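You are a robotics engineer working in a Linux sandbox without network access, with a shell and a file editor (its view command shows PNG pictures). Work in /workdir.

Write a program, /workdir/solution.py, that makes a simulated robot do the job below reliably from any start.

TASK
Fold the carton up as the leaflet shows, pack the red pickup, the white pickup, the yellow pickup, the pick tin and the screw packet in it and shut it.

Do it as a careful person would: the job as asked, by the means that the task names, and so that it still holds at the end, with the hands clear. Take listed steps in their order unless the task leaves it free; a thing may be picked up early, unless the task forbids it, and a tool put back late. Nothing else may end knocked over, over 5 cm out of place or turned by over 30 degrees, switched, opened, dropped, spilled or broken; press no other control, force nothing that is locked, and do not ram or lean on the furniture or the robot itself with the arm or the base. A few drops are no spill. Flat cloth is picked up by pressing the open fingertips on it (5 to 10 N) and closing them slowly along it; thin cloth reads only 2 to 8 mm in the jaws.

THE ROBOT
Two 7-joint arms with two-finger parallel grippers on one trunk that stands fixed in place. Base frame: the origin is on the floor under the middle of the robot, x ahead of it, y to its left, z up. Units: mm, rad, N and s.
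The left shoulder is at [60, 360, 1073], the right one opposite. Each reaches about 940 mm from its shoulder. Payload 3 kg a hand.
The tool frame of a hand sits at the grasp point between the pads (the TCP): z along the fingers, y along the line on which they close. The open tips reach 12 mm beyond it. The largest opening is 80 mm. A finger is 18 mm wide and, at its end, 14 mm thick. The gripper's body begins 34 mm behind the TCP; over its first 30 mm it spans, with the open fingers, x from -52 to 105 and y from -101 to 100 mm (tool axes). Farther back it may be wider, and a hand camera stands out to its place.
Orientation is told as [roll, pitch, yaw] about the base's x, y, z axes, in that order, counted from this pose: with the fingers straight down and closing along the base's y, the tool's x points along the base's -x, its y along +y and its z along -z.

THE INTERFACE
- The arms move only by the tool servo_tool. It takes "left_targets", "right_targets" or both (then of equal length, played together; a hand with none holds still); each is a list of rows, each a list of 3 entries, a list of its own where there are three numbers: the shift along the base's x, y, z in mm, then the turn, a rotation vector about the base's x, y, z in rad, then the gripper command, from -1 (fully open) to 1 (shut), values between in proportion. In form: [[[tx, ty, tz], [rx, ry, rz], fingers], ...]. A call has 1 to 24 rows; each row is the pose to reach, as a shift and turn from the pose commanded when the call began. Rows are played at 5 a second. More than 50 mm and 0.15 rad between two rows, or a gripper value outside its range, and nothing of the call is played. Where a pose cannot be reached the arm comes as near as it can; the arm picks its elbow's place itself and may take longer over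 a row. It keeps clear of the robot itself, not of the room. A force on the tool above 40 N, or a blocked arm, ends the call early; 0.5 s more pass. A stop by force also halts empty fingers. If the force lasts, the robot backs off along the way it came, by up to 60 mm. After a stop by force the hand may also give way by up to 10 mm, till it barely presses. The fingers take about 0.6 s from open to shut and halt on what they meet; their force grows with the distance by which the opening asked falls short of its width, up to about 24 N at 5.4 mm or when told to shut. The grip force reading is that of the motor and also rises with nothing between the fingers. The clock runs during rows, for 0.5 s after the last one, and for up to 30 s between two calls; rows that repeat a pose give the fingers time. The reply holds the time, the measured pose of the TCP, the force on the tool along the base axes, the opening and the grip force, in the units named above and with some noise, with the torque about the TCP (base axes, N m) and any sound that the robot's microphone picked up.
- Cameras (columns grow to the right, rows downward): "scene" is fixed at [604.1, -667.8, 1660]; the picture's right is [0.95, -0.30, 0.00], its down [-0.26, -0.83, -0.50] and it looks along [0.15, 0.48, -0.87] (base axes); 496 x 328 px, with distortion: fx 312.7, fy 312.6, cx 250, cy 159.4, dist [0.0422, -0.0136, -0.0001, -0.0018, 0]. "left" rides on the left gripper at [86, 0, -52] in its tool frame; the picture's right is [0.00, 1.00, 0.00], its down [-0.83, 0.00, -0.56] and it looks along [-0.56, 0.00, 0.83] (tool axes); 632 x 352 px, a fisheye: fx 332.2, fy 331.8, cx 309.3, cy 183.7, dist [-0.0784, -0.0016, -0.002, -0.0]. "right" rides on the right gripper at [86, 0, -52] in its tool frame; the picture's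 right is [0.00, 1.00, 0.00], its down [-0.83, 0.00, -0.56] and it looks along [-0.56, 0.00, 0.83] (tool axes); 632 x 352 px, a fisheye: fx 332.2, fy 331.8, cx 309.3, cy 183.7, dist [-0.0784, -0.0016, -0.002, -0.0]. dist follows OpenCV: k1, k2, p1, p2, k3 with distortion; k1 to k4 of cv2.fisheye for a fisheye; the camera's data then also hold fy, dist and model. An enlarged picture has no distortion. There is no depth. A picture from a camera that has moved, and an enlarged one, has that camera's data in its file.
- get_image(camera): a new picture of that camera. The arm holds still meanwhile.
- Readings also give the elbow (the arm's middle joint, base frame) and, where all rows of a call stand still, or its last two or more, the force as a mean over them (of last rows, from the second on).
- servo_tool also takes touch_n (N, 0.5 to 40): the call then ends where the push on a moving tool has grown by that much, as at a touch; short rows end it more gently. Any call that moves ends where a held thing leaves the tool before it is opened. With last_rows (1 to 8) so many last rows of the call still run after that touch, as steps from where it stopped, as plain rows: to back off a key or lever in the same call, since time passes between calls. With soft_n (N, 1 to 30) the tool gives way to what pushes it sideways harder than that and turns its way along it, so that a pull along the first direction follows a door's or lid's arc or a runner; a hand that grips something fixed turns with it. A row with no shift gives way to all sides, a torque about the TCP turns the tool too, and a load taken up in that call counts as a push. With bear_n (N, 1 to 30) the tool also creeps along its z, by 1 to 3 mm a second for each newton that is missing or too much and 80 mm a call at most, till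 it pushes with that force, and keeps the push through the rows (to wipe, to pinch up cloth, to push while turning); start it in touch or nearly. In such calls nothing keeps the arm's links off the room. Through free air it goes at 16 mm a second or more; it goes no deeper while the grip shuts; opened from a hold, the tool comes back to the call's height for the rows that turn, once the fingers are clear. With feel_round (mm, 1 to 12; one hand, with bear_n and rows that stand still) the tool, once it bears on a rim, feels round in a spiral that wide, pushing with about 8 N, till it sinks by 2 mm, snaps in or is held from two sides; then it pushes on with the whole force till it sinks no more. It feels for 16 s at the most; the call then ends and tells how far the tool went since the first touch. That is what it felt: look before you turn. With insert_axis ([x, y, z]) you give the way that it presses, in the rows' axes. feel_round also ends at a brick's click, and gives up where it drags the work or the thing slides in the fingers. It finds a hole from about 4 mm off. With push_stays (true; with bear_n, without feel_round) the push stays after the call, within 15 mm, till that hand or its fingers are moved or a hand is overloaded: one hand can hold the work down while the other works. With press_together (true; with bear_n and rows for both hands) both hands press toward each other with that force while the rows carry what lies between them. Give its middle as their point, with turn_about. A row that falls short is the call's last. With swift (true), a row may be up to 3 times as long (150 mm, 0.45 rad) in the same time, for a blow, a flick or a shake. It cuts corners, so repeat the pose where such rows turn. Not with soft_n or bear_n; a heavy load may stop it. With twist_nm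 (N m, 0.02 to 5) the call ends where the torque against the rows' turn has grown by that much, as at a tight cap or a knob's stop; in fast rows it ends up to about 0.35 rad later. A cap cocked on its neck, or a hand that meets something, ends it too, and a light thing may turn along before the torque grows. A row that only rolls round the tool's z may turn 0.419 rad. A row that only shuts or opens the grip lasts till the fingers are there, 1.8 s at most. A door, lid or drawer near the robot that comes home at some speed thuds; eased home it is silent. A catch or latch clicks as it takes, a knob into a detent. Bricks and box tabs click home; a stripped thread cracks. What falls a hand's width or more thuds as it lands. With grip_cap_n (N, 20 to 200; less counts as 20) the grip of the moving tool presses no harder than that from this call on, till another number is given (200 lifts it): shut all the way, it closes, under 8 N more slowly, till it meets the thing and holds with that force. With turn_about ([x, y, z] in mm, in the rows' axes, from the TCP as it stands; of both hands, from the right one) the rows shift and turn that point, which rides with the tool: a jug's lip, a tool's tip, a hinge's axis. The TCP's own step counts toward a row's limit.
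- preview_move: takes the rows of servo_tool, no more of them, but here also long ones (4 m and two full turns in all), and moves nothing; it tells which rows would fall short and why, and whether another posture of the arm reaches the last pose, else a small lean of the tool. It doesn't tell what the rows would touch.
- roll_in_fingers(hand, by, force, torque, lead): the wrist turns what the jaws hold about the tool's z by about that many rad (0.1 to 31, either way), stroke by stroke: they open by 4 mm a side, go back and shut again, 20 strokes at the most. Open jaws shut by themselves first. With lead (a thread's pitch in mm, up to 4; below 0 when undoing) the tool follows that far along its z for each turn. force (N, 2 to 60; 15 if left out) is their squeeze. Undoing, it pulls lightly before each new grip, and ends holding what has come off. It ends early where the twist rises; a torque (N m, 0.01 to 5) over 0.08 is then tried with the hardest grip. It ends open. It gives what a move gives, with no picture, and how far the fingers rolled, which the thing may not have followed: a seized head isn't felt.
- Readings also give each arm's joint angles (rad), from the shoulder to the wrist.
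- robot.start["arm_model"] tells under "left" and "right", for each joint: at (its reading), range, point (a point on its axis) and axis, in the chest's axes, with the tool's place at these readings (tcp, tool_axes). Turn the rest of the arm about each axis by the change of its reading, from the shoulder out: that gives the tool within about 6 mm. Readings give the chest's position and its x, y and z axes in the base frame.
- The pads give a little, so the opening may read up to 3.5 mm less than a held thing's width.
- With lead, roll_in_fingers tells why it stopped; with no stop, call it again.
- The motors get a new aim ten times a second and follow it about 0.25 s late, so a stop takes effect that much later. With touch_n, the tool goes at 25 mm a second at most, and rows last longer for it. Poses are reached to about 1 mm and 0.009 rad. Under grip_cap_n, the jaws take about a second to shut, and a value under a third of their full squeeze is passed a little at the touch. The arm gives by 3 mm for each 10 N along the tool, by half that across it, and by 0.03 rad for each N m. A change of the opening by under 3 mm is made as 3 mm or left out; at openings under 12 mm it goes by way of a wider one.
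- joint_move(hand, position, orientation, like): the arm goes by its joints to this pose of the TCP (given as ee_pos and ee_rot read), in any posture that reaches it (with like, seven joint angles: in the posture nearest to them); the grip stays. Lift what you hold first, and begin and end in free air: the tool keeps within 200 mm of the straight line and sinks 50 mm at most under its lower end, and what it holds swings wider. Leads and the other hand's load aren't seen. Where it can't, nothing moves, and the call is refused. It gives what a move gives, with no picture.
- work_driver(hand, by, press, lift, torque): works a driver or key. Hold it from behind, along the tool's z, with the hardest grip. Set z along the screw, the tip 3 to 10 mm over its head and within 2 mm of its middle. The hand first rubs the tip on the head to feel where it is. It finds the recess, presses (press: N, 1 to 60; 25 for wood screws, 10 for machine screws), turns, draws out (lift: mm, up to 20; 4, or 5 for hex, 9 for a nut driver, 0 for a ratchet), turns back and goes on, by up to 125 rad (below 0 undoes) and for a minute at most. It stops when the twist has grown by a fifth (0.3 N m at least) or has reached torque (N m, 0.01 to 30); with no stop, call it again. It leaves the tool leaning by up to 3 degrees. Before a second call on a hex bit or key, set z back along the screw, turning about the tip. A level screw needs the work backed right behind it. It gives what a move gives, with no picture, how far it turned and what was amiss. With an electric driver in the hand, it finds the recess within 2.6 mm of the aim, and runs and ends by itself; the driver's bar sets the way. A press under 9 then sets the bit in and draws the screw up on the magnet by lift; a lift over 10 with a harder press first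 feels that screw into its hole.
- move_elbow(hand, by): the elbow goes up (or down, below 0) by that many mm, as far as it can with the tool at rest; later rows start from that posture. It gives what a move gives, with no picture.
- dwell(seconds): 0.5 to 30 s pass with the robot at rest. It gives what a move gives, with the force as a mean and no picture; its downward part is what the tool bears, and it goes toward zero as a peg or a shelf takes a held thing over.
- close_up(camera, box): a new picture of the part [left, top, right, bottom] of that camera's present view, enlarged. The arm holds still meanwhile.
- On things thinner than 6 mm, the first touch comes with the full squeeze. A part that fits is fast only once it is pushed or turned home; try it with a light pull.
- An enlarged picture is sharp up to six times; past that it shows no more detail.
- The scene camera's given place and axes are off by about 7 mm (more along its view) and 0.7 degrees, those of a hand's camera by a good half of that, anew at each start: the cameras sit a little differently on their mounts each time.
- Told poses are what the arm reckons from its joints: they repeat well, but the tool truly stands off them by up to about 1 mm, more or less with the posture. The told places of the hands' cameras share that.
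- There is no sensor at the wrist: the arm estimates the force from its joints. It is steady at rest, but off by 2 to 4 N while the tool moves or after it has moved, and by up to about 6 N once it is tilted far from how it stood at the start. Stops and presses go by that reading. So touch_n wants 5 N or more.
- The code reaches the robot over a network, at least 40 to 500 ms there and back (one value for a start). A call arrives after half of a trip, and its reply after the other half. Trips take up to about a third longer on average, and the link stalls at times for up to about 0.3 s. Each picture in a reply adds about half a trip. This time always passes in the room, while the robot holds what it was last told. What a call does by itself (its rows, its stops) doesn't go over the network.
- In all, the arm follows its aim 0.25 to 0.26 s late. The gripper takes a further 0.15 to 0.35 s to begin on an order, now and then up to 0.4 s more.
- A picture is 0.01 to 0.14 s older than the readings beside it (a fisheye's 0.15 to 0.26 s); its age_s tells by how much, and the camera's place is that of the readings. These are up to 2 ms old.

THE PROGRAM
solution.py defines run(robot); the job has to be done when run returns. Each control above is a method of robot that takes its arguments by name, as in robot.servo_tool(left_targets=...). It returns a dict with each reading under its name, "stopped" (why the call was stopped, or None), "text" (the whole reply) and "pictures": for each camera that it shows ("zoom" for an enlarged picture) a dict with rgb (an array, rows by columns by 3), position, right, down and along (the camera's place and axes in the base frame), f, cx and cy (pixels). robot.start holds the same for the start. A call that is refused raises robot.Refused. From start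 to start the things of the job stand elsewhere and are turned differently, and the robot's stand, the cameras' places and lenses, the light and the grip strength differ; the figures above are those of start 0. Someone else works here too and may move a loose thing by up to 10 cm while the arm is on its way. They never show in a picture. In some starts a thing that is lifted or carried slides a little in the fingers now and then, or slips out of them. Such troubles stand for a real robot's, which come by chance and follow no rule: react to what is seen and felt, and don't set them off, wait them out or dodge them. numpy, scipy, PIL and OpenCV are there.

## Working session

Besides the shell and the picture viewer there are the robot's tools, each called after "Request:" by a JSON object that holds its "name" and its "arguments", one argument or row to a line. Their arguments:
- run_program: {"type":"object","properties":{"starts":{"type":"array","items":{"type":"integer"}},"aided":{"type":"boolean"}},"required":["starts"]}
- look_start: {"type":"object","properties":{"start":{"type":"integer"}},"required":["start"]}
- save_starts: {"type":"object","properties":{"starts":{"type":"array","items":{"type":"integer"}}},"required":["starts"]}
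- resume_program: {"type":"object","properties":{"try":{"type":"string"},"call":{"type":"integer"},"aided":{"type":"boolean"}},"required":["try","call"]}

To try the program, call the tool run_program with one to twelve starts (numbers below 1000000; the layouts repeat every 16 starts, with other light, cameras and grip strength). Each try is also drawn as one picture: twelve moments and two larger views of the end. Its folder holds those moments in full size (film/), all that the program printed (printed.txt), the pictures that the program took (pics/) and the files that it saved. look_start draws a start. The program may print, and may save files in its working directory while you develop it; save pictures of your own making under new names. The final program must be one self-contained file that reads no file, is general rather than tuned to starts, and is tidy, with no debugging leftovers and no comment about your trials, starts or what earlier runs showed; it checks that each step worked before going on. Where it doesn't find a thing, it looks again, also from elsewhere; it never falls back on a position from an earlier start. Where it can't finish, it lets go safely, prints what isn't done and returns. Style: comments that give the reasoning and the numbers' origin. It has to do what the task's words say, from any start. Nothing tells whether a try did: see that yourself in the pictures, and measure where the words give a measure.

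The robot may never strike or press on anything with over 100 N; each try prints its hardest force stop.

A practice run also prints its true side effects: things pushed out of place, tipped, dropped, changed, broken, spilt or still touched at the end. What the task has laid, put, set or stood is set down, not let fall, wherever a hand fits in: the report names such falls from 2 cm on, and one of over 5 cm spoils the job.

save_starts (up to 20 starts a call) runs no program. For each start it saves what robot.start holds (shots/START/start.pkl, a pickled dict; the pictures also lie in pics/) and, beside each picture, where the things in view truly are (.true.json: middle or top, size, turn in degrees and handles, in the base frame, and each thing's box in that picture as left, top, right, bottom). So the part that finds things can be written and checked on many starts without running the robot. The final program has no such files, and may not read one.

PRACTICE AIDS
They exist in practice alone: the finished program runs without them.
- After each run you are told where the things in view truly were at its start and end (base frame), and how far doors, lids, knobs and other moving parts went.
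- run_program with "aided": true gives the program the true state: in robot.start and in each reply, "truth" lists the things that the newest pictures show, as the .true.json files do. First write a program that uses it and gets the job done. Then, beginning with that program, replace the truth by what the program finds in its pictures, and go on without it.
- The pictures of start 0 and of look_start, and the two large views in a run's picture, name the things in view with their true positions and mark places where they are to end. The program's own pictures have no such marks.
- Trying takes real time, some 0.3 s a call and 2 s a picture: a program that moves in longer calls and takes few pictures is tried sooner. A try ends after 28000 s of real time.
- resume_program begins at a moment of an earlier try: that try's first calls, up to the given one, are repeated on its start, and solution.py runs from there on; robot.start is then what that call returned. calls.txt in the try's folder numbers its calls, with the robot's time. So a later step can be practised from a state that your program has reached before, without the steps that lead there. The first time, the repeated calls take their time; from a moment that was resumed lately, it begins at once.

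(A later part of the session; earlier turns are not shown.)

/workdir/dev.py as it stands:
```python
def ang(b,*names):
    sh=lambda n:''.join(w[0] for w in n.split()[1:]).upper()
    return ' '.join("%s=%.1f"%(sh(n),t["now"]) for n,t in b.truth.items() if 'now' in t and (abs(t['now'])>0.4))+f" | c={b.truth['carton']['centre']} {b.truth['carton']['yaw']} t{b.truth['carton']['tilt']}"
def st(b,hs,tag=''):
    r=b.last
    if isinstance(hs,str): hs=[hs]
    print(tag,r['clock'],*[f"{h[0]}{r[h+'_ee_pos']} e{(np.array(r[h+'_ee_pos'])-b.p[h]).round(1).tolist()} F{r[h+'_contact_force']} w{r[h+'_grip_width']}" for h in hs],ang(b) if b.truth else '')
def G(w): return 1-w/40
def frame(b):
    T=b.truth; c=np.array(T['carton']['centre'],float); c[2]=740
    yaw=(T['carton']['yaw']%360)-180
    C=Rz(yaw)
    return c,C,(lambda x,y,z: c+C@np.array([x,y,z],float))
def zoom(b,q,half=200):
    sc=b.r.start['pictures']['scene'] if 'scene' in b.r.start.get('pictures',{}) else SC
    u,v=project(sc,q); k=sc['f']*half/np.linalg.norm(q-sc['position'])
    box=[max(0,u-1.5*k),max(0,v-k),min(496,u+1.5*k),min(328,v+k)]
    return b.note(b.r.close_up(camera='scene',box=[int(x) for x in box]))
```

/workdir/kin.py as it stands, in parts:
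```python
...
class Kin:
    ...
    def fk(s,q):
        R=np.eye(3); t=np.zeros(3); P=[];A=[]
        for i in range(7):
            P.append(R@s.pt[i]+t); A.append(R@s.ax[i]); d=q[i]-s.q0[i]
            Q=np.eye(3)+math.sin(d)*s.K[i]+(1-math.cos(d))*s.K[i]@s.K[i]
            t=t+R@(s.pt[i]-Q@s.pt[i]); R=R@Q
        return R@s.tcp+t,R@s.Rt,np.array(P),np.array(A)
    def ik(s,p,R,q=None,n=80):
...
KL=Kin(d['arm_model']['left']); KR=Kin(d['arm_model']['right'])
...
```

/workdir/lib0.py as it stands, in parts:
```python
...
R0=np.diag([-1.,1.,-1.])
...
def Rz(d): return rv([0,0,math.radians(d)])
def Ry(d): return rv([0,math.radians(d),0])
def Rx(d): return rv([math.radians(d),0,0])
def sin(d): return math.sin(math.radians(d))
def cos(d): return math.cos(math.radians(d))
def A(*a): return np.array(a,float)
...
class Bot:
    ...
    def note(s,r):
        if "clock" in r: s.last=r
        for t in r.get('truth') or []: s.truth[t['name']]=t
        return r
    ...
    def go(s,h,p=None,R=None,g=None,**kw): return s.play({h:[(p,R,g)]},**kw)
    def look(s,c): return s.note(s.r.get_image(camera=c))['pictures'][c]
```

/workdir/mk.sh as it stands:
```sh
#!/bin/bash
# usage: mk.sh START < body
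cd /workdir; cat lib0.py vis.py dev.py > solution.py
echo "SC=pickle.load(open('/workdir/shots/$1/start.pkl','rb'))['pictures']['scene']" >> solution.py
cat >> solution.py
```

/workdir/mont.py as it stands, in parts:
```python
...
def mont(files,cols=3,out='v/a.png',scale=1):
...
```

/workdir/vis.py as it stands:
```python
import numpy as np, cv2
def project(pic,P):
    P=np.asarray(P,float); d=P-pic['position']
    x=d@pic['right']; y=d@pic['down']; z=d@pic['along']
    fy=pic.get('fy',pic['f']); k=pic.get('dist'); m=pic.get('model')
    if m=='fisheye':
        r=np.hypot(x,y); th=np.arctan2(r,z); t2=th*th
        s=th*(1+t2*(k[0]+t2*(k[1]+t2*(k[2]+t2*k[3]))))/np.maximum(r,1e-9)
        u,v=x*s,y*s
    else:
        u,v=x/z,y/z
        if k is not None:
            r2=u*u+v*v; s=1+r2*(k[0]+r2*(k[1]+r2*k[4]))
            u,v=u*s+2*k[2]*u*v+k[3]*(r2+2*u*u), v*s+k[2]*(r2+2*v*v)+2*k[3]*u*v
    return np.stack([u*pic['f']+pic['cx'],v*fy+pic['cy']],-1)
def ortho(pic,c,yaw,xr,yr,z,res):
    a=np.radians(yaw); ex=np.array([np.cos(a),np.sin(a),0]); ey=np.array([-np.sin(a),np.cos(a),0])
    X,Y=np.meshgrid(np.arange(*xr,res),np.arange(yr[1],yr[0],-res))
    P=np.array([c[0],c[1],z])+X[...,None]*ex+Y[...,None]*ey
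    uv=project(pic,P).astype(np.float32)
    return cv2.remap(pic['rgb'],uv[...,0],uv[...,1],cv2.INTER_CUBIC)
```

Request:
{"name": "run_program", "arguments": {
  "starts": [8],
  "aided": true
}}

```text
start 8: the program ran to its end; ended at 31 s after 18 calls; force stops 1, the hardest at 40 N; side effects: px box is still touched; picture: runs/013_start8/film.png
truly, at the start (base frame, mm): carton middle [721.0, -164.0, 741.0], turned 173.0 degrees; red pickup middle [840.0, 157.0, 758.0], turned -94.0 degrees; carton inside top [720.0, -166.0, 743.0], turned 173.0 degrees; white pickup middle [781.0, 157.0, 758.0], turned -103.0 degrees; yellow pickup middle [723.0, 157.0, 758.0], turned -96.0 degrees; pick tin middle [656.0, 213.0, 757.0], turned -88.0 degrees; screw packet middle [645.0, 133.0, 757.0], turned -104.0 degrees; carton right side middle [610.0, -150.0, 741.0], turned to 0.0 degrees (shut 90.0, open 0.0); grey t-shirt middle [715.0, 456.0, 781.0], its own corners (two of the hem, then the upper outer ends) [[579.0, 500.0, 742.0], [715.0, 474.0, 741.0], [629.0, 379.0, 743.0], [645.0, 534.0, 741.0]], the middle of its top edge [854.0, 447.0, 749.0], 13% lying open; carton right back ear middle [596.0, -259.0, 741.0], turned to 0.0 degrees (shut 90.0, open 0.0); carton back wall middle [706.0, -274.0, 741.0], turned to -0.0 degrees (shut 90.0, open 0.0); carton right front ear middle [625.0, -38.0, 741.0], turned to -0.0 degrees (shut 90.0, open 0.0); carton front wall middle [735.0, -54.0, 741.0], turned to -0.0 degrees (shut 90.0, open 0.0); carton wall top middle [739.0, -26.0, 741.0], turned to -0.0 degrees (shut 90.0, open 0.0); carton left side middle [831.0, -178.0, 741.0], turned to 0.0 degrees (shut 90.0, open 0.0); carton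 inner wall middle [742.0, 1.0, 741.0], turned to -0.0 degrees (shut 90.0, open 0.0)
truly, at the end (base frame, mm): carton middle [731.0, -163.0, 741.0], turned 176.0 degrees; red pickup middle [840.0, 157.0, 758.0], turned -94.0 degrees; carton inside top [731.0, -165.0, 743.0], turned 176.0 degrees; white pickup middle [781.0, 157.0, 758.0], turned -103.0 degrees; yellow pickup middle [723.0, 157.0, 758.0], turned -96.0 degrees; pick tin middle [656.0, 213.0, 757.0], turned -88.0 degrees; screw packet middle [645.0, 133.0, 757.0], turned -104.0 degrees; carton right side middle [620.0, -154.0, 742.0], turned to 1.3 degrees (shut 90.0, open 0.0); carton right back ear middle [612.0, -265.0, 742.0], turned to 0.0 degrees (shut 90.0, open 0.0); carton front wall middle [740.0, -52.0, 742.0], turned to 0.0 degrees (shut 90.0, open 0.0); carton wall top middle [742.0, -24.0, 742.0], turned to -0.0 degrees (shut 90.0, open 0.0); carton right front ear middle [629.0, -42.0, 742.0], turned to 0.0 degrees (shut 90.0, open 0.0); carton inner wall middle [744.0, 3.0, 742.0], turned to -0.0 degrees (shut 90.0, open 0.0); carton back wall middle [723.0, -274.0, 741.0], turned to 0.0 degrees (shut 90.0, open 0.0); carton left side middle [842.0, -171.0, 742.0], turned to 0.1 degrees (shut 90.0, open 0.0); carton left front ear middle [850.0, -59.0, 742.0], turned to 0.0 degrees (shut 90.0, open 0.0)
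truly, parts that move: carton right side turns from 90 (shut) to 0 (open) degrees: 0 at the start, 0 to 1.4 on the way, 1.3 at the end; carton right back ear turns from 90 (shut) to 0 (open) degrees: 0 at the start, 0 to 0 on the way, 0 at the end; carton back wall turns from 90 (shut) to 0 (open) degrees: -0 at the start, -0 to -0 on the way, 0 at the end; carton right front ear turns from 90 (shut) to 0 (open) degrees: -0 at the start, -0 to -0 on the way, 0 at the end; carton front wall turns from 90 (shut) to 0 (open) degrees: -0 at the start, -0 to -0 on the way, 0 at the end; carton wall top turns from 90 (shut) to 0 (open) degrees: -0 at the start, -0 to -0 on the way, -0 at the end; carton left side turns from 90 (shut) to 0 (open) degrees: 0 at the start, 0 to 0.1 on the way, 0.1 at the end; carton inner wall turns from 90 (shut) to 0 (open) degrees: -0 at the start, -0 to -0 on the way, -0 at the end
hold 10.1 l[707.2, -127.0, 757.9] e[1.8, -0.2, 15.5] F[-9.4, 3.4, 25.4] w80.0  | c=[722.0, -165.0, 741.0] 173.0 t0
down 13.3 r[563.6, -194.8, 753.2] e[-0.4, 0.3, 0.7] F[1.5, -1.2, 0.5] w0.0  | c=[722.0, -165.0, 741.0] 173.0 t0
 16.1 r[574.8, -196.8, 752.7] e[-3.1, 0.0, 0.2] F[-7.8, -1.6, 1.6] w0.0  | c=[724.0, -165.0, 741.0] 173.0 t0
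   stopped: stopped in row 3 (left hand): the force on the tool passed its limit at 40 N (the readings are from after the stop); the commanded pose is now the measured one
 17.3 r[577.0, -196.9, 752.8] e[0.0, 0.0, 0.0] F[-0.2, -0.7, 2.9] w0.0  | c=[726.0, -164.0, 741.0] 174.0 t0
 19.2 r[583.1, -197.7, 753.5] e[-1.8, -0.0, -1.5] F[-3.5, -0.7, -1.5] w0.0 RS=0.5 | c=[731.0, -162.0, 741.0] 176.0 t0
 20.4 r[583.8, -198.0, 756.6] e[-2.1, -0.2, -1.4] F[-3.7, -1.4, -1.1] w0.0 RS=1.4 | c=[731.0, -162.0, 741.0] 176.0 t0
 21.8 r[584.6, -197.3, 760.4] e[-2.3, 0.6, -1.6] F[-5.4, -0.8, -4.0] w0.0 RS=1.3 | c=[732.0, -162.0, 741.0] 176.0 t0
 23.2 r[585.9, -197.5, 764.5] e[-3.0, 0.6, -2.5] F[-5.9, 0.1, -3.0] w0.0 RS=1.3 | c=[732.0, -162.0, 741.0] 176.0 t0
 24.6 r[587.7, -198.0, 768.8] e[-4.1, 0.5, -3.2] F[-8.7, 0.4, -3.6] w0.0 RS=1.3 | c=[732.0, -162.0, 741.0] 176.0 t0
 26.3 r[595.3, -199.0, 778.0] e[-0.5, 0.0, 0.0] F[-2.4, -2.5, 0.3] w0.0 RS=1.3 | c=[731.0, -162.0, 741.0] 176.0 t0
 28.3 r[603.2, -199.9, 785.6] e[-0.5, 0.1, -0.4] F[-1.3, -0.5, -0.8] w0.0 RS=1.3 | c=[731.0, -163.0, 741.0] 176.0 t0
 30.3 r[612.9, -201.4, 791.9] e[-0.8, -0.2, -0.1] F[0.6, -0.8, -0.4] w0.0 RS=1.3 | c=[731.0, -163.0, 741.0] 176.0 t0
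 30.3 l[709.5, -126.8, 758.4] e[4.1, 0.0, 16.0] F[1.4, 1.4, 0.7] w80.0 RS=1.3 | c=[731.0, -163.0, 741.0] 176.0 t0
```

```bash
cd /workdir; ./mk.sh 8 <<'E'
def run(robot):
    b=Bot(robot); h=Rt
    c,C,W=frame(b)
    t=16; R=Ry(-t)@R0
    zt=740+12.6*cos(t)+9*sin(t)+0.5
    b.go(h,[880,-215,850],R,G(80)); b.go(h,[880,-215,zt+6]); b.go(h,[880,-215,zt],v=1.5); st(b,h,'down')
    b.go(h,[800,-215,zt],v=8); st(b,h,'push')
    b.go(h,[765,-215,zt],v=8); st(b,h,'push')
    b.go(h,[775,-215,850]); c,C,W=frame(b)
    b.go(Rt,W(-152,-100,100),C@R0,1); b.look(Rt)
    t=30
    RL=C@Rx(-t)@Rz(90)@R0
    b.go(L,W(25,65,120),RL,G(60))
    zt=3+12.6*cos(t)+9*sin(t)
    b.go(L,W(25,65,zt+6)); b.go(L,W(25,65,zt-10),v=2); st(b,L,'hold')
    Y=-60
    b.go(Rt,W(-160,Y,20),C@Ry(-20)@R0); b.go(Rt,W(-155,Y,-5),v=3); st(b,[Rt],'down')
    b.look(Rt)
    for x,z in ((-145,-5),(-135,-5),(-135,5),(-133,10),(-130,15),(-127,20),(-122,25),(-116,30),(-110,35)):
        b.go(Rt,W(x,Y,z),v=2); st(b,[Rt])
    st(b,L)
    zoom(b,c)
E
```

```text
(no output)
```

Request:
{"name": "run_program", "arguments": {
  "starts": [8],
  "aided": true
}}

```text
start 8: the program ran to its end; ended at 42 s after 24 calls; force stops 0; side effects: px box is still touched; px box right side is still touched; picture: runs/014_start8/film.png
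truly, at the start (base frame, mm): carton middle [721.0, -164.0, 741.0], turned 173.0 degrees; red pickup middle [840.0, 157.0, 758.0], turned -94.0 degrees; carton inside top [720.0, -166.0, 743.0], turned 173.0 degrees; white pickup middle [781.0, 157.0, 758.0], turned -103.0 degrees; yellow pickup middle [723.0, 157.0, 758.0], turned -96.0 degrees; pick tin middle [656.0, 213.0, 757.0], turned -88.0 degrees; screw packet middle [645.0, 133.0, 757.0], turned -104.0 degrees; carton right side middle [610.0, -150.0, 741.0], turned to 0.0 degrees (shut 90.0, open 0.0); grey t-shirt middle [715.0, 456.0, 781.0], its own corners (two of the hem, then the upper outer ends) [[579.0, 500.0, 742.0], [715.0, 474.0, 741.0], [629.0, 379.0, 743.0], [645.0, 534.0, 741.0]], the middle of its top edge [854.0, 447.0, 749.0], 13% lying open; carton right back ear middle [596.0, -259.0, 741.0], turned to 0.0 degrees (shut 90.0, open 0.0); carton back wall middle [706.0, -274.0, 741.0], turned to -0.0 degrees (shut 90.0, open 0.0); carton right front ear middle [625.0, -38.0, 741.0], turned to -0.0 degrees (shut 90.0, open 0.0); carton front wall middle [735.0, -54.0, 741.0], turned to -0.0 degrees (shut 90.0, open 0.0); carton wall top middle [739.0, -26.0, 741.0], turned to -0.0 degrees (shut 90.0, open 0.0); carton left side middle [831.0, -178.0, 741.0], turned to 0.0 degrees (shut 90.0, open 0.0); carton inner wall middle [742.0, 1.0, 741.0], turned to -0.0 degrees (shut 90.0, open 0.0)
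truly, at the end (base frame, mm): carton middle [631.0, -174.0, 741.0], turned -178.0 degrees; red pickup middle [840.0, 157.0, 758.0], turned -94.0 degrees; carton inside top [631.0, -176.0, 743.0], turned -178.0 degrees; white pickup middle [781.0, 157.0, 758.0], turned -103.0 degrees; yellow pickup middle [723.0, 157.0, 758.0], turned -96.0 degrees; pick tin middle [656.0, 213.0, 757.0], turned -88.0 degrees; screw packet middle [645.0, 133.0, 757.0], turned -104.0 degrees; carton front wall middle [627.0, -63.0, 742.0], turned to 1.1 degrees (shut 90.0, open 0.0); carton right back ear middle [535.0, -288.0, 762.0], turned to 0.0 degrees (shut 90.0, open 0.0); carton right side middle [531.0, -178.0, 762.0], turned to 56.4 degrees (shut 90.0, open 0.0); carton wall top middle [626.0, -35.0, 742.0], turned to 0.0 degrees (shut 90.0, open 0.0); carton left front ear middle [738.0, -57.0, 742.0], turned to 1.4 degrees (shut 90.0, open 0.0); carton inner wall middle [625.0, -7.0, 743.0], turned to 0.0 degrees (shut 90.0, open 0.0); carton left side middle [742.0, -170.0, 742.0], turned to 0.1 degrees (shut 90.0, open 0.0); carton right front ear middle [527.0, -65.0, 762.0], turned to 1.0 degrees (shut 90.0, open 0.0); carton back wall middle [635.0, -285.0, 741.0], turned to 0.0 degrees (shut 90.0, open 0.0)
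truly, parts that move: carton right side turns from 90 (shut) to 0 (open) degrees: 0 at the start, -0.1 to 56.4 on the way, 56.4 at the end; carton right back ear turns from 90 (shut) to 0 (open) degrees: 0 at the start, 0 to 0 on the way, 0 at the end; carton back wall turns from 90 (shut) to 0 (open) degrees: -0 at the start, -1.5 to -0 on the way, 0 at the end; carton right front ear turns from 90 (shut) to 0 (open) degrees: -0 at the start, -0 to 1 on the way, 1 at the end; carton front wall turns from 90 (shut) to 0 (open) degrees: -0 at the start, -0 to 2.3 on the way, 1.1 at the end; carton wall top turns from 90 (shut) to 0 (open) degrees: -0 at the start, -0 to -0 on the way, 0 at the end; carton left side turns from 90 (shut) to 0 (open) degrees: 0 at the start, 0 to 0.1 on the way, 0.1 at the end; carton inner wall turns from 90 (shut) to 0 (open) degrees: -0 at the start, -0 to -0 on the way, 0 at the end
down 5.5 r[879.8, -214.7, 754.8] e[-0.2, 0.3, -0.3] F[-0.3, -0.1, 2.7] w80.0  | c=[721.0, -164.0, 741.0] 173.0 t0
push 8.3 r[799.8, -215.2, 755.8] e[-0.2, -0.2, 0.7] F[0.9, 0.5, 1.7] w80.0  | c=[659.0, -174.0, 742.0] 179.0 t0
push 10.2 r[765.1, -214.2, 754.9] e[0.1, 0.8, -0.2] F[1.8, 0.0, 1.3] w80.0  | c=[623.0, -175.0, 742.0] -180.0 t0
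hold 22.0 l[648.8, -109.9, 758.0] e[0.8, 0.1, 9.6] F[-4.2, 2.4, 16.0] w60.3  | c=[623.0, -175.0, 741.0] 180.0 t0
down 26.3 r[467.6, -233.8, 735.3] e[-0.4, 1.2, 0.3] F[0.2, -0.3, 2.5] w0.0  | c=[624.0, -175.0, 741.0] 180.0 t0
 28.6 r[477.7, -234.8, 735.4] e[-0.3, 0.2, 0.4] F[1.2, -1.0, 1.4] w0.0  | c=[624.0, -175.0, 741.0] 180.0 t0
 30.5 r[485.5, -235.9, 734.4] e[-2.5, -0.9, -0.6] F[-5.6, -2.0, 1.7] w0.0  | c=[627.0, -175.0, 741.0] -179.0 t0
 32.3 r[486.1, -236.0, 743.6] e[-1.9, -1.0, -1.4] F[-4.2, -3.3, -3.1] w0.0 RS=10.1 BW=-0.5 | c=[627.0, -175.0, 742.0] -179.0 t0
 33.7 r[487.5, -236.0, 748.0] e[-2.5, -1.0, -2.0] F[-3.8, -3.1, -1.8] w0.0 RS=12.8 BW=-1.4 FW=1.2 LFE=1.1 | c=[628.0, -175.0, 743.0] -179.0 t1
 35.1 r[489.9, -236.3, 753.8] e[-3.1, -1.3, -1.2] F[-5.2, -3.8, -3.5] w0.0 RS=16.7 BW=-1.5 RFE=1.0 FW=2.2 LFE=2.0 | c=[629.0, -174.0, 745.0] -179.0 t2
 36.6 r[493.2, -237.2, 757.8] e[-2.8, -2.2, -2.2] F[-6.5, -2.6, -3.0] w0.0 RS=22.4 BW=-1.5 RFE=1.0 FW=2.3 LFE=1.9 | c=[631.0, -174.0, 744.0] -178.0 t2
 38.2 r[498.8, -236.8, 764.4] e[-2.2, -1.8, -0.6] F[-6.1, -4.1, -1.1] w0.0 RS=36.0 BW=-0.6 RFE=1.0 FW=1.2 LFE=1.4 | c=[631.0, -174.0, 742.0] -178.0 t0
 39.8 r[504.3, -236.5, 769.5] e[-2.7, -1.5, -0.5] F[-5.1, -4.1, -0.4] w0.0 RS=45.8 RFE=1.0 FW=1.1 LFE=1.4 | c=[631.0, -174.0, 741.0] -178.0 t0
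 41.4 r[511.4, -235.7, 775.1] e[-1.6, -0.7, 0.1] F[-3.0, -2.4, 0.1] w0.0 RS=56.4 RFE=1.0 FW=1.1 LFE=1.4 | c=[631.0, -174.0, 741.0] -178.0 t0
 41.4 l[653.0, -108.9, 758.1] e[5.0, 1.1, 9.7] F[6.4, 1.6, 13.8] w59.2 RS=56.4 RFE=1.0 FW=1.1 LFE=1.4 | c=[631.0, -174.0, 741.0] -178.0 t0
```

```bash
cd /workdir; tail -3 runs/014_start8/calls.txt; ./mk.sh 8 <<'E'
def run(robot):
    b=Bot(robot); h=Rt
    b.look(Rt)
    c,C,W=frame(b); Y=-60
    def back(tag):
        p=b.p[h].copy()
        b.go(h,W(-150,Y,35),v=10); b.note(robot.dwell(seconds=.5)); st(b,h,tag+' released'); b.note(robot.dwell(seconds=10)); st(b,h,'   10 s later')
    back('56')
    b.go(h,R=C@R0)
    b.go(h,W(-97,Y,45),v=5); st(b,h,'90'); back('90')
    b.go(h,W(-97,Y,45),v=10); b.go(h,W(-82,Y,45),v=3); st(b,h,'115'); back('115')
    b.go(h,W(-97,Y,45),v=10); b.go(h,W(-62,Y,42),v=3); st(b,h,'135'); 
    zoom(b,c)
    back('135')
    st(b,L)
E
```

```text
22 39.8 s servo_tool
23 41.4 s servo_tool
24 41.8 s close_up
```

Request:
{"name": "resume_program", "arguments": {
  "try": "014_start8",
  "call": 23,
  "aided": true
}}

```text
start 8: the program ran to its end; ended at 113 s after 20 calls; force stops 0; side effects: px box is still touched; picture: runs/015_start8/film.png
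truly, at the start (base frame, mm): carton middle [721.0, -164.0, 741.0], turned 173.0 degrees; red pickup middle [840.0, 157.0, 758.0], turned -94.0 degrees; carton inside top [720.0, -166.0, 743.0], turned 173.0 degrees; white pickup middle [781.0, 157.0, 758.0], turned -103.0 degrees; yellow pickup middle [723.0, 157.0, 758.0], turned -96.0 degrees; pick tin middle [656.0, 213.0, 757.0], turned -88.0 degrees; screw packet middle [645.0, 133.0, 757.0], turned -104.0 degrees; carton right side middle [610.0, -150.0, 741.0], turned to 0.0 degrees (shut 90.0, open 0.0); grey t-shirt middle [715.0, 456.0, 781.0], its own corners (two of the hem, then the upper outer ends) [[579.0, 500.0, 742.0], [715.0, 474.0, 741.0], [629.0, 379.0, 743.0], [645.0, 534.0, 741.0]], the middle of its top edge [854.0, 447.0, 749.0], 13% lying open; carton right back ear middle [596.0, -259.0, 741.0], turned to 0.0 degrees (shut 90.0, open 0.0); carton back wall middle [706.0, -274.0, 741.0], turned to -0.0 degrees (shut 90.0, open 0.0); carton right front ear middle [625.0, -38.0, 741.0], turned to -0.0 degrees (shut 90.0, open 0.0); carton front wall middle [735.0, -54.0, 741.0], turned to -0.0 degrees (shut 90.0, open 0.0); carton wall top middle [739.0, -26.0, 741.0], turned to -0.0 degrees (shut 90.0, open 0.0); carton left side middle [831.0, -178.0, 741.0], turned to 0.0 degrees (shut 90.0, open 0.0); carton inner wall middle [742.0, 1.0, 741.0], turned to -0.0 degrees (shut 90.0, open 0.0)
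truly, at the end (base frame, mm): carton middle [630.0, -174.0, 741.0], turned -178.0 degrees; red pickup middle [840.0, 157.0, 758.0], turned -94.0 degrees; carton inside top [630.0, -176.0, 743.0], turned -178.0 degrees; white pickup middle [781.0, 157.0, 758.0], turned -103.0 degrees; yellow pickup middle [723.0, 157.0, 758.0], turned -96.0 degrees; pick tin middle [656.0, 213.0, 757.0], turned -88.0 degrees; screw packet middle [645.0, 133.0, 757.0], turned -104.0 degrees; carton front wall middle [625.0, -63.0, 742.0], turned to 0.9 degrees (shut 90.0, open 0.0); carton right back ear middle [526.0, -290.0, 752.0], turned to 0.0 degrees (shut 90.0, open 0.0); carton right side middle [521.0, -179.0, 752.0], turned to 24.7 degrees (shut 90.0, open 0.0); carton wall top middle [624.0, -35.0, 742.0], turned to 0.0 degrees (shut 90.0, open 0.0); carton left front ear middle [736.0, -57.0, 742.0], turned to 1.2 degrees (shut 90.0, open 0.0); carton inner wall middle [623.0, -8.0, 743.0], turned to -0.0 degrees (shut 90.0, open 0.0); carton left side middle [741.0, -170.0, 742.0], turned to 0.1 degrees (shut 90.0, open 0.0); carton right front ear middle [517.0, -67.0, 752.0], turned to 1.0 degrees (shut 90.0, open 0.0); carton back wall middle [635.0, -285.0, 741.0], turned to 0.0 degrees (shut 90.0, open 0.0)
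truly, parts that move: carton right side turns from 90 (shut) to 0 (open) degrees: 0 at the start, -0.1 to 56.4 on the way, 24.7 at the end; carton right back ear turns from 90 (shut) to 0 (open) degrees: 0 at the start, 0 to 0 on the way, 0 at the end; carton back wall turns from 90 (shut) to 0 (open) degrees: -0 at the start, -1.5 to -0 on the way, 0 at the end; carton right front ear turns from 90 (shut) to 0 (open) degrees: -0 at the start, -0 to 1 on the way, 1 at the end; carton front wall turns from 90 (shut) to 0 (open) degrees: -0 at the start, -0 to 2.3 on the way, 0.9 at the end; carton wall top turns from 90 (shut) to 0 (open) degrees: -0 at the start, -0 to -0 on the way, 0 at the end; carton left side turns from 90 (shut) to 0 (open) degrees: 0 at the start, 0 to 0.1 on the way, 0.1 at the end; carton inner wall turns from 90 (shut) to 0 (open) degrees: -0 at the start, -0 to -0 on the way, -0 at the end
56 released 44.7 r[485.0, -237.8, 775.3] e[1.8, 1.4, 0.3] F[1.6, -0.3, -0.6] w0.0 FW=1.0 RS=26.3 LFE=1.3 RFE=1.0 | c=[631.0, -174.0, 741.0] -178.0 t0
   10 s later 55.5 r[485.0, -237.8, 775.3] e[1.8, 1.4, 0.3] F[1.6, -0.3, -0.5] w0.0 FW=1.0 RS=26.3 LFE=1.3 RFE=1.0 | c=[631.0, -174.0, 741.0] -178.0 t0
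90 59.9 r[538.2, -236.3, 785.0] e[2.0, 1.0, 0.0] F[0.2, -1.3, -0.6] w0.0 FW=1.0 RS=26.1 LFE=1.3 RFE=1.0 | c=[630.0, -174.0, 741.0] -178.0 t0
90 released 63.3 r[485.4, -238.1, 775.2] e[2.2, 1.1, 0.2] F[0.8, -1.0, 0.0] w0.0 FW=1.0 RS=25.9 LFE=1.3 RFE=1.0 | c=[630.0, -174.0, 741.0] -178.0 t0
   10 s later 74.1 r[485.4, -238.1, 775.2] e[2.2, 1.1, 0.2] F[0.8, -1.0, 0.1] w0.0 FW=1.0 RS=25.9 LFE=1.3 RFE=1.0 | c=[630.0, -174.0, 741.0] -178.0 t0
115 78.0 r[552.9, -235.8, 785.4] e[1.8, 1.0, 0.4] F[0.9, -0.3, 0.0] w0.0 FW=0.9 RS=25.9 LFE=1.3 RFE=1.0 | c=[630.0, -174.0, 741.0] -178.0 t0
115 released 81.5 r[485.1, -237.8, 774.9] e[1.9, 1.4, -0.1] F[1.1, -0.1, -0.9] w0.0 FW=0.9 RS=25.2 LFE=1.3 RFE=1.0 | c=[630.0, -174.0, 741.0] -178.0 t0
   10 s later 92.3 r[485.1, -237.8, 774.9] e[1.9, 1.4, -0.1] F[1.1, 0.0, -0.9] w0.0 FW=0.9 RS=25.2 LFE=1.3 RFE=1.0 | c=[630.0, -174.0, 741.0] -178.0 t0
135 97.6 r[572.2, -234.9, 782.3] e[1.1, 1.2, 0.3] F[0.0, -1.3, 0.3] w0.0 FW=0.9 RS=24.7 LFE=1.3 RFE=1.0 | c=[630.0, -174.0, 741.0] -178.0 t0
135 released 102.0 r[485.2, -238.2, 775.0] e[2.0, 1.0, 0.0] F[1.9, 0.2, 0.8] w0.0 FW=0.9 RS=24.7 LFE=1.3 RFE=1.0 | c=[630.0, -174.0, 741.0] -178.0 t0
   10 s later 112.8 r[485.2, -238.2, 775.0] e[2.0, 1.0, 0.0] F[1.8, 0.3, 0.9] w0.0 FW=0.9 RS=24.7 LFE=1.2 RFE=1.0 | c=[630.0, -174.0, 741.0] -178.0 t0
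 112.8 l[651.6, -109.3, 758.1] e[-1.4, -0.5, 0.0] F[2.8, 2.1, 14.8] w59.4 FW=0.9 RS=24.7 LFE=1.2 RFE=1.0 | c=[630.0, -174.0, 741.0] -178.0 t0
```

```bash
cd /workdir; ./mk.sh 8 <<'E'
def run(robot):
    b=Bot(robot); h=Rt
    b.look(Rt); b.p[h]=b.p[h]+[1.6,.7,0]
    c,C,W=frame(b); Y=-60
    def back(tag,x=-135,z=35):
        b.go(h,W(x,Y,z),v=10); b.note(robot.dwell(seconds=.5)); st(b,h,tag+' released'); b.note(robot.dwell(seconds=10)); st(b,h,'   10 s later')
    b.go(h,W(-108,Y,40),C@R0,v=3);st(b,h)
    b.go(h,W(-97,Y,42),v=5); b.note(robot.dwell(seconds=1));st(b,h,'90'); back('90')
    b.go(h,W(-97,Y,42),v=10); b.note(robot.dwell(seconds=1));st(b,h,'90 again'); b.go(h,W(-78,Y,42),v=3); b.note(robot.dwell(seconds=1));st(b,h,'115'); back('115',-115,42)
    b.go(h,W(-97,Y,42),v=10); b.go(h,W(-66,Y,38),v=3); b.note(robot.dwell(seconds=1));st(b,h,'135'); 
    zoom(b,c)
    back('135',-105,42)
    b.go(h,W(-66,Y,38),v=5); b.go(h,W(-60,Y,28),v=2); b.note(robot.dwell(seconds=1));st(b,h,'150'); 
    b.go(h,W(-66,Y,38),v=5);back('150',-105,42)
    st(b,L)
E
```

```text
(no output)
```

Request:
{"name": "resume_program", "arguments": {
  "try": "014_start8",
  "call": 23,
  "aided": true
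}}

```text
start 8: the program ran to its end; ended at 124 s after 28 calls; force stops 0; side effects: px box is still touched; picture: runs/016_start8/film.png
truly, at the start (base frame, mm): carton middle [721.0, -164.0, 741.0], turned 173.0 degrees; red pickup middle [840.0, 157.0, 758.0], turned -94.0 degrees; carton inside top [720.0, -166.0, 743.0], turned 173.0 degrees; white pickup middle [781.0, 157.0, 758.0], turned -103.0 degrees; yellow pickup middle [723.0, 157.0, 758.0], turned -96.0 degrees; pick tin middle [656.0, 213.0, 757.0], turned -88.0 degrees; screw packet middle [645.0, 133.0, 757.0], turned -104.0 degrees; carton right side middle [610.0, -150.0, 741.0], turned to 0.0 degrees (shut 90.0, open 0.0); grey t-shirt middle [715.0, 456.0, 781.0], its own corners (two of the hem, then the upper outer ends) [[579.0, 500.0, 742.0], [715.0, 474.0, 741.0], [629.0, 379.0, 743.0], [645.0, 534.0, 741.0]], the middle of its top edge [854.0, 447.0, 749.0], 13% lying open; carton right back ear middle [596.0, -259.0, 741.0], turned to 0.0 degrees (shut 90.0, open 0.0); carton back wall middle [706.0, -274.0, 741.0], turned to -0.0 degrees (shut 90.0, open 0.0); carton right front ear middle [625.0, -38.0, 741.0], turned to -0.0 degrees (shut 90.0, open 0.0); carton front wall middle [735.0, -54.0, 741.0], turned to -0.0 degrees (shut 90.0, open 0.0); carton wall top middle [739.0, -26.0, 741.0], turned to -0.0 degrees (shut 90.0, open 0.0); carton left side middle [831.0, -178.0, 741.0], turned to 0.0 degrees (shut 90.0, open 0.0); carton inner wall middle [742.0, 1.0, 741.0], turned to -0.0 degrees (shut 90.0, open 0.0)
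truly, at the end (base frame, mm): carton middle [647.0, -169.0, 741.0], turned -166.0 degrees; red pickup middle [840.0, 157.0, 758.0], turned -94.0 degrees; carton inside top [647.0, -171.0, 743.0], turned -166.0 degrees; pick tin middle [656.0, 213.0, 757.0], turned -88.0 degrees; screw packet middle [645.0, 133.0, 757.0], turned -104.0 degrees; carton right side middle [554.0, -193.0, 764.0], turned to 68.3 degrees (shut 90.0, open 0.0); carton front wall middle [620.0, -61.0, 742.0], turned to 0.4 degrees (shut 90.0, open 0.0); carton right back ear middle [581.0, -300.0, 764.0], turned to 0.0 degrees (shut 90.0, open 0.0); carton wall top middle [613.0, -34.0, 742.0], turned to -0.0 degrees (shut 90.0, open 0.0); carton left front ear middle [727.0, -33.0, 742.0], turned to 1.1 degrees (shut 90.0, open 0.0); carton left side middle [755.0, -142.0, 742.0], turned to 0.1 degrees (shut 90.0, open 0.0); carton inner wall middle [606.0, -8.0, 742.0], turned to -0.0 degrees (shut 90.0, open 0.0); carton right front ear middle [526.0, -84.0, 764.0], turned to -1.1 degrees (shut 90.0, open 0.0); carton back wall middle [674.0, -277.0, 741.0], turned to 0.0 degrees (shut 90.0, open 0.0); carton right lid wing middle [602.0, -408.0, 742.0], turned to 0.0 degrees (shut 90.0, open 0.0); carton left back ear middle [781.0, -250.0, 742.0], turned to 0.2 degrees (shut 90.0, open 0.0)
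truly, parts that move: carton right side turns from 90 (shut) to 0 (open) degrees: 0 at the start, 0 to 117.6 on the way, 68.3 at the end; carton right back ear turns from 90 (shut) to 0 (open) degrees: 0 at the start, 0 to 0 on the way, 0 at the end; carton back wall turns from 90 (shut) to 0 (open) degrees: -0 at the start, -0 to 0.1 on the way, 0 at the end; carton right front ear turns from 90 (shut) to 0 (open) degrees: -0 at the start, -9.4 to 1 on the way, -1.1 at the end; carton front wall turns from 90 (shut) to 0 (open) degrees: -0 at the start, -0 to 1.1 on the way, 0.4 at the end; carton wall top turns from 90 (shut) to 0 (open) degrees: -0 at the start, -0 to -0 on the way, -0 at the end; carton left side turns from 90 (shut) to 0 (open) degrees: 0 at the start, 0 to 0.1 on the way, 0.1 at the end; carton inner wall turns from 90 (shut) to 0 (open) degrees: -0 at the start, -0 to -0 on the way, -0 at the end
 43.8 r[523.4, -236.1, 782.1] e[-1.8, 1.6, 2.1] F[-6.0, 0.3, 6.6] w0.0 FW=1.1 RS=71.5 LFE=1.4 RFE=1.0 | c=[632.0, -173.0, 741.0] -177.0 t0
90 47.0 r[536.2, -235.4, 785.0] e[0.0, 1.9, 3.0] F[-4.5, 0.6, 7.7] w0.0 FW=1.1 RS=86.9 LFE=1.4 RFE=1.0 | c=[632.0, -173.0, 741.0] -177.0 t0
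90 released 50.0 r[498.3, -238.2, 775.4] e[0.1, 0.5, 0.4] F[0.8, -1.1, -1.2] w0.0 FW=1.1 RS=45.9 LFE=1.3 RFE=1.0 | c=[632.0, -173.0, 741.0] -177.0 t0
   10 s later 60.8 r[498.3, -238.2, 775.4] e[0.1, 0.5, 0.4] F[0.8, -1.2, -1.3] w0.0 FW=1.0 RS=45.8 LFE=1.3 RFE=1.0 | c=[632.0, -174.0, 741.0] -177.0 t0
90 again 64.2 r[536.1, -236.1, 785.0] e[-0.1, 1.2, 3.0] F[-3.7, -1.4, 8.1] w0.0 FW=1.0 RS=87.0 LFE=1.3 RFE=1.0 | c=[632.0, -174.0, 741.0] -177.0 t0
115 68.3 r[552.6, -235.5, 781.5] e[-2.5, 1.2, -0.5] F[-5.8, -0.8, 1.9] w0.0 FW=0.8 RS=109.6 LFE=1.3 RFE=-6.7 | c=[634.0, -174.0, 741.0] -175.0 t0
115 released 71.2 r[518.4, -237.6, 782.0] e[0.2, 0.4, 0.0] F[0.4, -0.1, 1.1] w0.0 FW=0.8 RS=60.6 LFE=1.3 RFE=-1.0 | c=[634.0, -174.0, 741.0] -175.0 t0
   10 s later 82.1 r[518.4, -237.7, 782.0] e[0.2, 0.3, 0.0] F[0.1, -0.6, 1.0] w0.0 FW=0.8 RS=60.6 LFE=1.2 RFE=-1.0 | c=[634.0, -174.0, 741.0] -175.0 t0
135 88.1 r[565.8, -236.3, 778.4] e[-1.3, -0.0, 0.4] F[-8.0, -2.0, 3.4] w0.0 FW=0.5 RS=115.1 LFE=1.2 RFE=-9.4 | c=[641.0, -171.0, 741.0] -170.0 t0
135 released 91.6 r[528.6, -237.3, 781.6] e[0.4, 0.3, -0.4] F[0.8, -0.3, 1.1] w0.0 FW=0.5 RS=65.7 LFE=1.2 RFE=-0.7 | c=[641.0, -171.0, 741.0] -170.0 t0
   10 s later 102.4 r[528.6, -237.2, 781.6] e[0.4, 0.4, -0.4] F[0.8, -0.3, 1.2] w0.0 FW=0.5 RS=65.7 LFE=1.1 RFE=-0.7 | c=[641.0, -172.0, 741.0] -170.0 t0
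150 108.8 r[570.9, -236.3, 768.2] e[-2.2, -0.2, 0.2] F[-7.3, -2.9, 4.7] w0.0 RS=117.6 LFE=1.1 RFE=-6.4 | c=[647.0, -169.0, 741.0] -166.0 t0
150 released 113.3 r[528.4, -237.2, 781.9] e[0.2, 0.4, -0.1] F[2.5, 0.3, 1.0] w0.0 RS=68.4 LFE=1.1 RFE=-1.1 | c=[647.0, -169.0, 741.0] -166.0 t0
   10 s later 124.2 r[528.4, -237.1, 781.9] e[0.2, 0.5, -0.1] F[2.5, 0.3, 1.0] w0.0 RS=68.3 LFE=1.1 RFE=-1.1 | c=[647.0, -169.0, 741.0] -166.0 t0
 124.2 l[652.6, -108.4, 758.2] e[-0.4, 0.4, 0.1] F[5.4, 1.3, 14.5] w59.2 RS=68.3 LFE=1.1 RFE=-1.1 | c=[647.0, -169.0, 741.0] -166.0 t0
```

```bash
cd /workdir
cat > coll.py <<'E'
from kin import *
def grid(xs,ys,zs,r): return [(x,y,z,r) for x in xs for y in ys for z in zs]
def hand_spheres(w):
    S=grid((-8,8),np.linspace(-80,80,9),(-57,-78),23)
    for s in(-1,1): S+=[(0,s*(w/2+7),4,10),(0,s*(w/2+11),-10,11),(0,s*(w/2+15),-25,12)]
    S+=[(86,0,-52,20),(65,0,-65,10),(48,0,-75,10),(0,0,-115,46),(-45,0,-125,28),(0,0,-160,48),(0,0,-210,52),(0,0,-245,50)]
    return np.array(S,float)
def spheres(K,q,w):
    x,R,P,Ax=K.fk(q); S=hand_spheres(w); out=[np.c_[x+S[:,:3]@R.T,S[:,3]]]
    wr,el,sh=P[4],P[3],P[0]; a5=Ax[4]*np.sign(Ax[4]@(wr-el)); a6=Ax[5]
    ex=[np.r_[wr,56],np.r_[wr+a6*60,50]]
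    for t in np.linspace(0,1,8): ex.append(np.r_[wr-a5*(40+260*t)+a6*(70*max(0,1-t*1.4)),42+20*min(1,t*1.4)])
    for t in np.linspace(0,1,6): ex.append(np.r_[el+(sh-el)*t,75])
    return np.vstack(out+[np.array(ex)])
def clear(ql,wl,qr,wr):
    a=spheres(KL,ql,wl); b=spheres(KR,qr,wr)
    D=np.linalg.norm(a[:,None,:3]-b[None,:,:3],axis=2)-a[:,None,3]-b[None,:,3]
    i,j=np.unravel_index(D.argmin(),D.shape); nh=len(hand_spheres(0))
    nm=lambda i:'body' if i<36 else 'finger' if i<42 else 'cam' if i<45 else 'wrist' if i<nh+2 else 'arm'
    return round(D.min()),nm(i),nm(j)
def ikp(K,p,R):
    """start from a posture aimed at the target, elbow up"""
    sh=K.pt[0]; az=math.atan2(p[1]-sh[1],p[0]-sh[0]); best=None
    for q7 in (0,-2.5,1.5):
        q=np.array([az*K.ax[0][2],.7,0,1.5,0,.9,q7]); q,e=K.ik(p,R,q)
        if best is None or e<best[1]-.5: best=(q,e)
    return best
def check(pl,Rl,wl,pr,Rr,wr,tag=''):
    ql,el=ikp(KL,pl,Rl); qr,er=ikp(KR,pr,Rr)
    print(tag,'errL %.0f errR %.0f'%(el,er),'q4 %.2f %.2f q7 %.2f %.2f'%(ql[3],qr[3],ql[6],qr[6]),clear(ql,wl,qr,wr))
if __name__=='__main__':
    # the blocked case of run 010
    check(A(548,-122,783),Rz(-7)@R0,0,A(840,-189,763),Rz(-7)@R0,0,'blocked')
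    check(A(565,-148,786),Rz(-7)@R0,0,A(818,-178,788),Rz(-7)@R0,0,'limit')
    for c,yaw in (((623,-175),0),((640,-290),0),((640,-290),20),((640,-290),-20),((660,-270),-45)):
        C=Rz(yaw); W=lambda x,y,z:A(*c,740)+C@A(x,y,z)
        for nm,Rl in (('side20',Rx(-20)@R0),('side20,t15',Rx(-20)@Ry(-15)@R0),('az35',Rz(-45)@Ry(-35)@Rz(180)@R0),('y35',Rx(-35)@Rz(90)@R0)):
            for tr in (0,20):
                check(W(0,25,16),C@Rl,0,W(145,0,13),C@Rx(tr)@Rz(180)@R0,0,f'{c}{yaw} {nm} {tr}')
E
python3 coll.py
```

```text
blocked errL 0 errR 0 q4 1.62 0.60 q7 0.59 0.32 (3, 'wrist', 'arm')
limit errL 0 errR 0 q4 1.46 0.98 q7 0.60 0.33 (-30, 'wrist', 'arm')
(623, -175)0 side20 0 errL 0 errR 0 q4 1.39 1.31 q7 0.37 -2.63 (-5, 'wrist', 'wrist')
(623, -175)0 side20 20 errL 0 errR 0 q4 1.39 1.39 q7 0.37 -2.81 (35, 'body', 'wrist')
(623, -175)0 side20,t15 0 errL 0 errR 0 q4 1.54 1.31 q7 0.50 -2.63 (23, 'wrist', 'wrist')
(623, -175)0 side20,t15 20 errL 0 errR 0 q4 1.54 1.39 q7 0.50 -2.81 (44, 'body', 'wrist')
(623, -175)0 az35 0 errL 0 errR 0 q4 1.47 1.31 q7 2.06 -2.63 (30, 'cam', 'wrist')
(623, -175)0 az35 20 errL 0 errR 0 q4 1.47 1.39 q7 2.06 -2.81 (36, 'cam', 'wrist')
(623, -175)0 y35 0 errL 0 errR 0 q4 1.43 1.31 q7 1.42 -2.63 (11, 'body', 'body')
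(623, -175)0 y35 20 errL 0 errR 0 q4 1.43 1.39 q7 1.42 -2.81 (12, 'body', 'body')
(640, -290)0 side20 0 errL 12 errR 0 q4 0.30 1.33 q7 0.69 -2.77 (-5, 'wrist', 'wrist')
(640, -290)0 side20 20 errL 12 errR 0 q4 0.30 1.34 q7 0.69 -2.96 (43, 'body', 'wrist')
(640, -290)0 side20,t15 0 errL 0 errR 0 q4 0.85 1.33 q7 0.74 -2.77 (10, 'wrist', 'arm')
(640, -290)0 side20,t15 20 errL 0 errR 0 q4 0.85 1.34 q7 0.74 -2.96 (49, 'body', 'wrist')
(640, -290)0 az35 0 errL 0 errR 0 q4 0.96 1.33 q7 -2.63 -2.77 (29, 'cam', 'wrist')
(640, -290)0 az35 20 errL 0 errR 0 q4 0.96 1.34 q7 -2.63 -2.96 (36, 'cam', 'wrist')
(640, -290)0 y35 0 errL 0 errR 0 q4 0.74 1.33 q7 1.84 -2.77 (11, 'body', 'body')
(640, -290)0 y35 20 errL 0 errR 0 q4 0.74 1.34 q7 1.84 -2.96 (12, 'body', 'body')
(640, -290)20 side20 0 errL 0 errR 0 q4 0.68 1.37 q7 1.00 -3.24 (-47, 'wrist', 'arm')
(640, -290)20 side20 20 errL 0 errR 0 q4 0.68 1.25 q7 1.00 -3.49 (12, 'wrist', 'arm')
(640, -290)20 side20,t15 0 errL 0 errR 0 q4 0.89 1.37 q7 1.21 -3.24 (-10, 'wrist', 'arm')
(640, -290)20 side20,t15 20 errL 0 errR 0 q4 0.89 1.25 q7 1.21 -3.49 (36, 'wrist', 'arm')
(640, -290)20 az35 0 errL 0 errR 0 q4 0.97 1.37 q7 -2.11 -3.24 (29, 'cam', 'wrist')
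(640, -290)20 az35 20 errL 0 errR 0 q4 0.97 1.25 q7 -2.11 -3.49 (36, 'cam', 'wrist')
(640, -290)20 y35 0 errL 0 errR 0 q4 1.03 1.37 q7 -3.63 -3.24 (1, 'wrist', 'arm')
(640, -290)20 y35 20 errL 0 errR 0 q4 1.03 1.25 q7 -3.63 -3.49 (12, 'body', 'body')
(640, -290)-20 side20 0 errL 36 errR 0 q4 0.30 1.41 q7 0.32 -2.49 (35, 'wrist', 'wrist')
(640, -290)-20 side20 20 errL 36 errR 0 q4 0.30 1.51 q7 0.32 -2.66 (49, 'body', 'wrist')
(640, -290)-20 side20,t15 0 errL 0 errR 0 q4 0.58 1.41 q7 0.32 -2.49 (32, 'wrist', 'wrist')
(640, -290)-20 side20,t15 20 errL 0 errR 0 q4 0.58 1.51 q7 0.32 -2.66 (41, 'body', 'wrist')
(640, -290)-20 az35 0 errL 0 errR 0 q4 0.92 1.41 q7 -3.55 -2.49 (29, 'cam', 'wrist')
(640, -290)-20 az35 20 errL 0 errR 0 q4 0.92 1.51 q7 -3.55 -2.66 (36, 'cam', 'wrist')
(640, -290)-20 y35 0 errL 24 errR 0 q4 0.73 1.41 q7 1.75 -2.49 (37, 'body', 'body')
(640, -290)-20 y35 20 errL 24 errR 0 q4 0.73 1.51 q7 1.75 -2.66 (40, 'body', 'body')
(660, -270)-45 side20 0 errL 68 errR 0 q4 0.74 1.49 q7 -0.13 -2.12 (77, 'wrist', 'wrist')
(660, -270)-45 side20 20 errL 68 errR 0 q4 0.74 1.68 q7 -0.13 -2.22 (80, 'body', 'wrist')
(660, -270)-45 side20,t15 0 errL 29 errR 0 q4 0.27 1.49 q7 -0.15 -2.12 (64, 'body', 'wrist')
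(660, -270)-45 side20,t15 20 errL 29 errR 0 q4 0.27 1.68 q7 -0.15 -2.22 (68, 'body', 'wrist')
(660, -270)-45 az35 0 errL 12 errR 0 q4 0.31 1.49 q7 2.04 -2.12 (40, 'cam', 'wrist')
(660, -270)-45 az35 20 errL 12 errR 0 q4 0.31 1.68 q7 2.04 -2.22 (47, 'cam', 'wrist')
(660, -270)-45 y35 0 errL 83 errR 0 q4 0.30 1.49 q7 1.36 -2.12 (79, 'body', 'wrist')
(660, -270)-45 y35 20 errL 83 errR 0 q4 0.30 1.68 q7 1.36 -2.22 (94, 'body', 'body')
```

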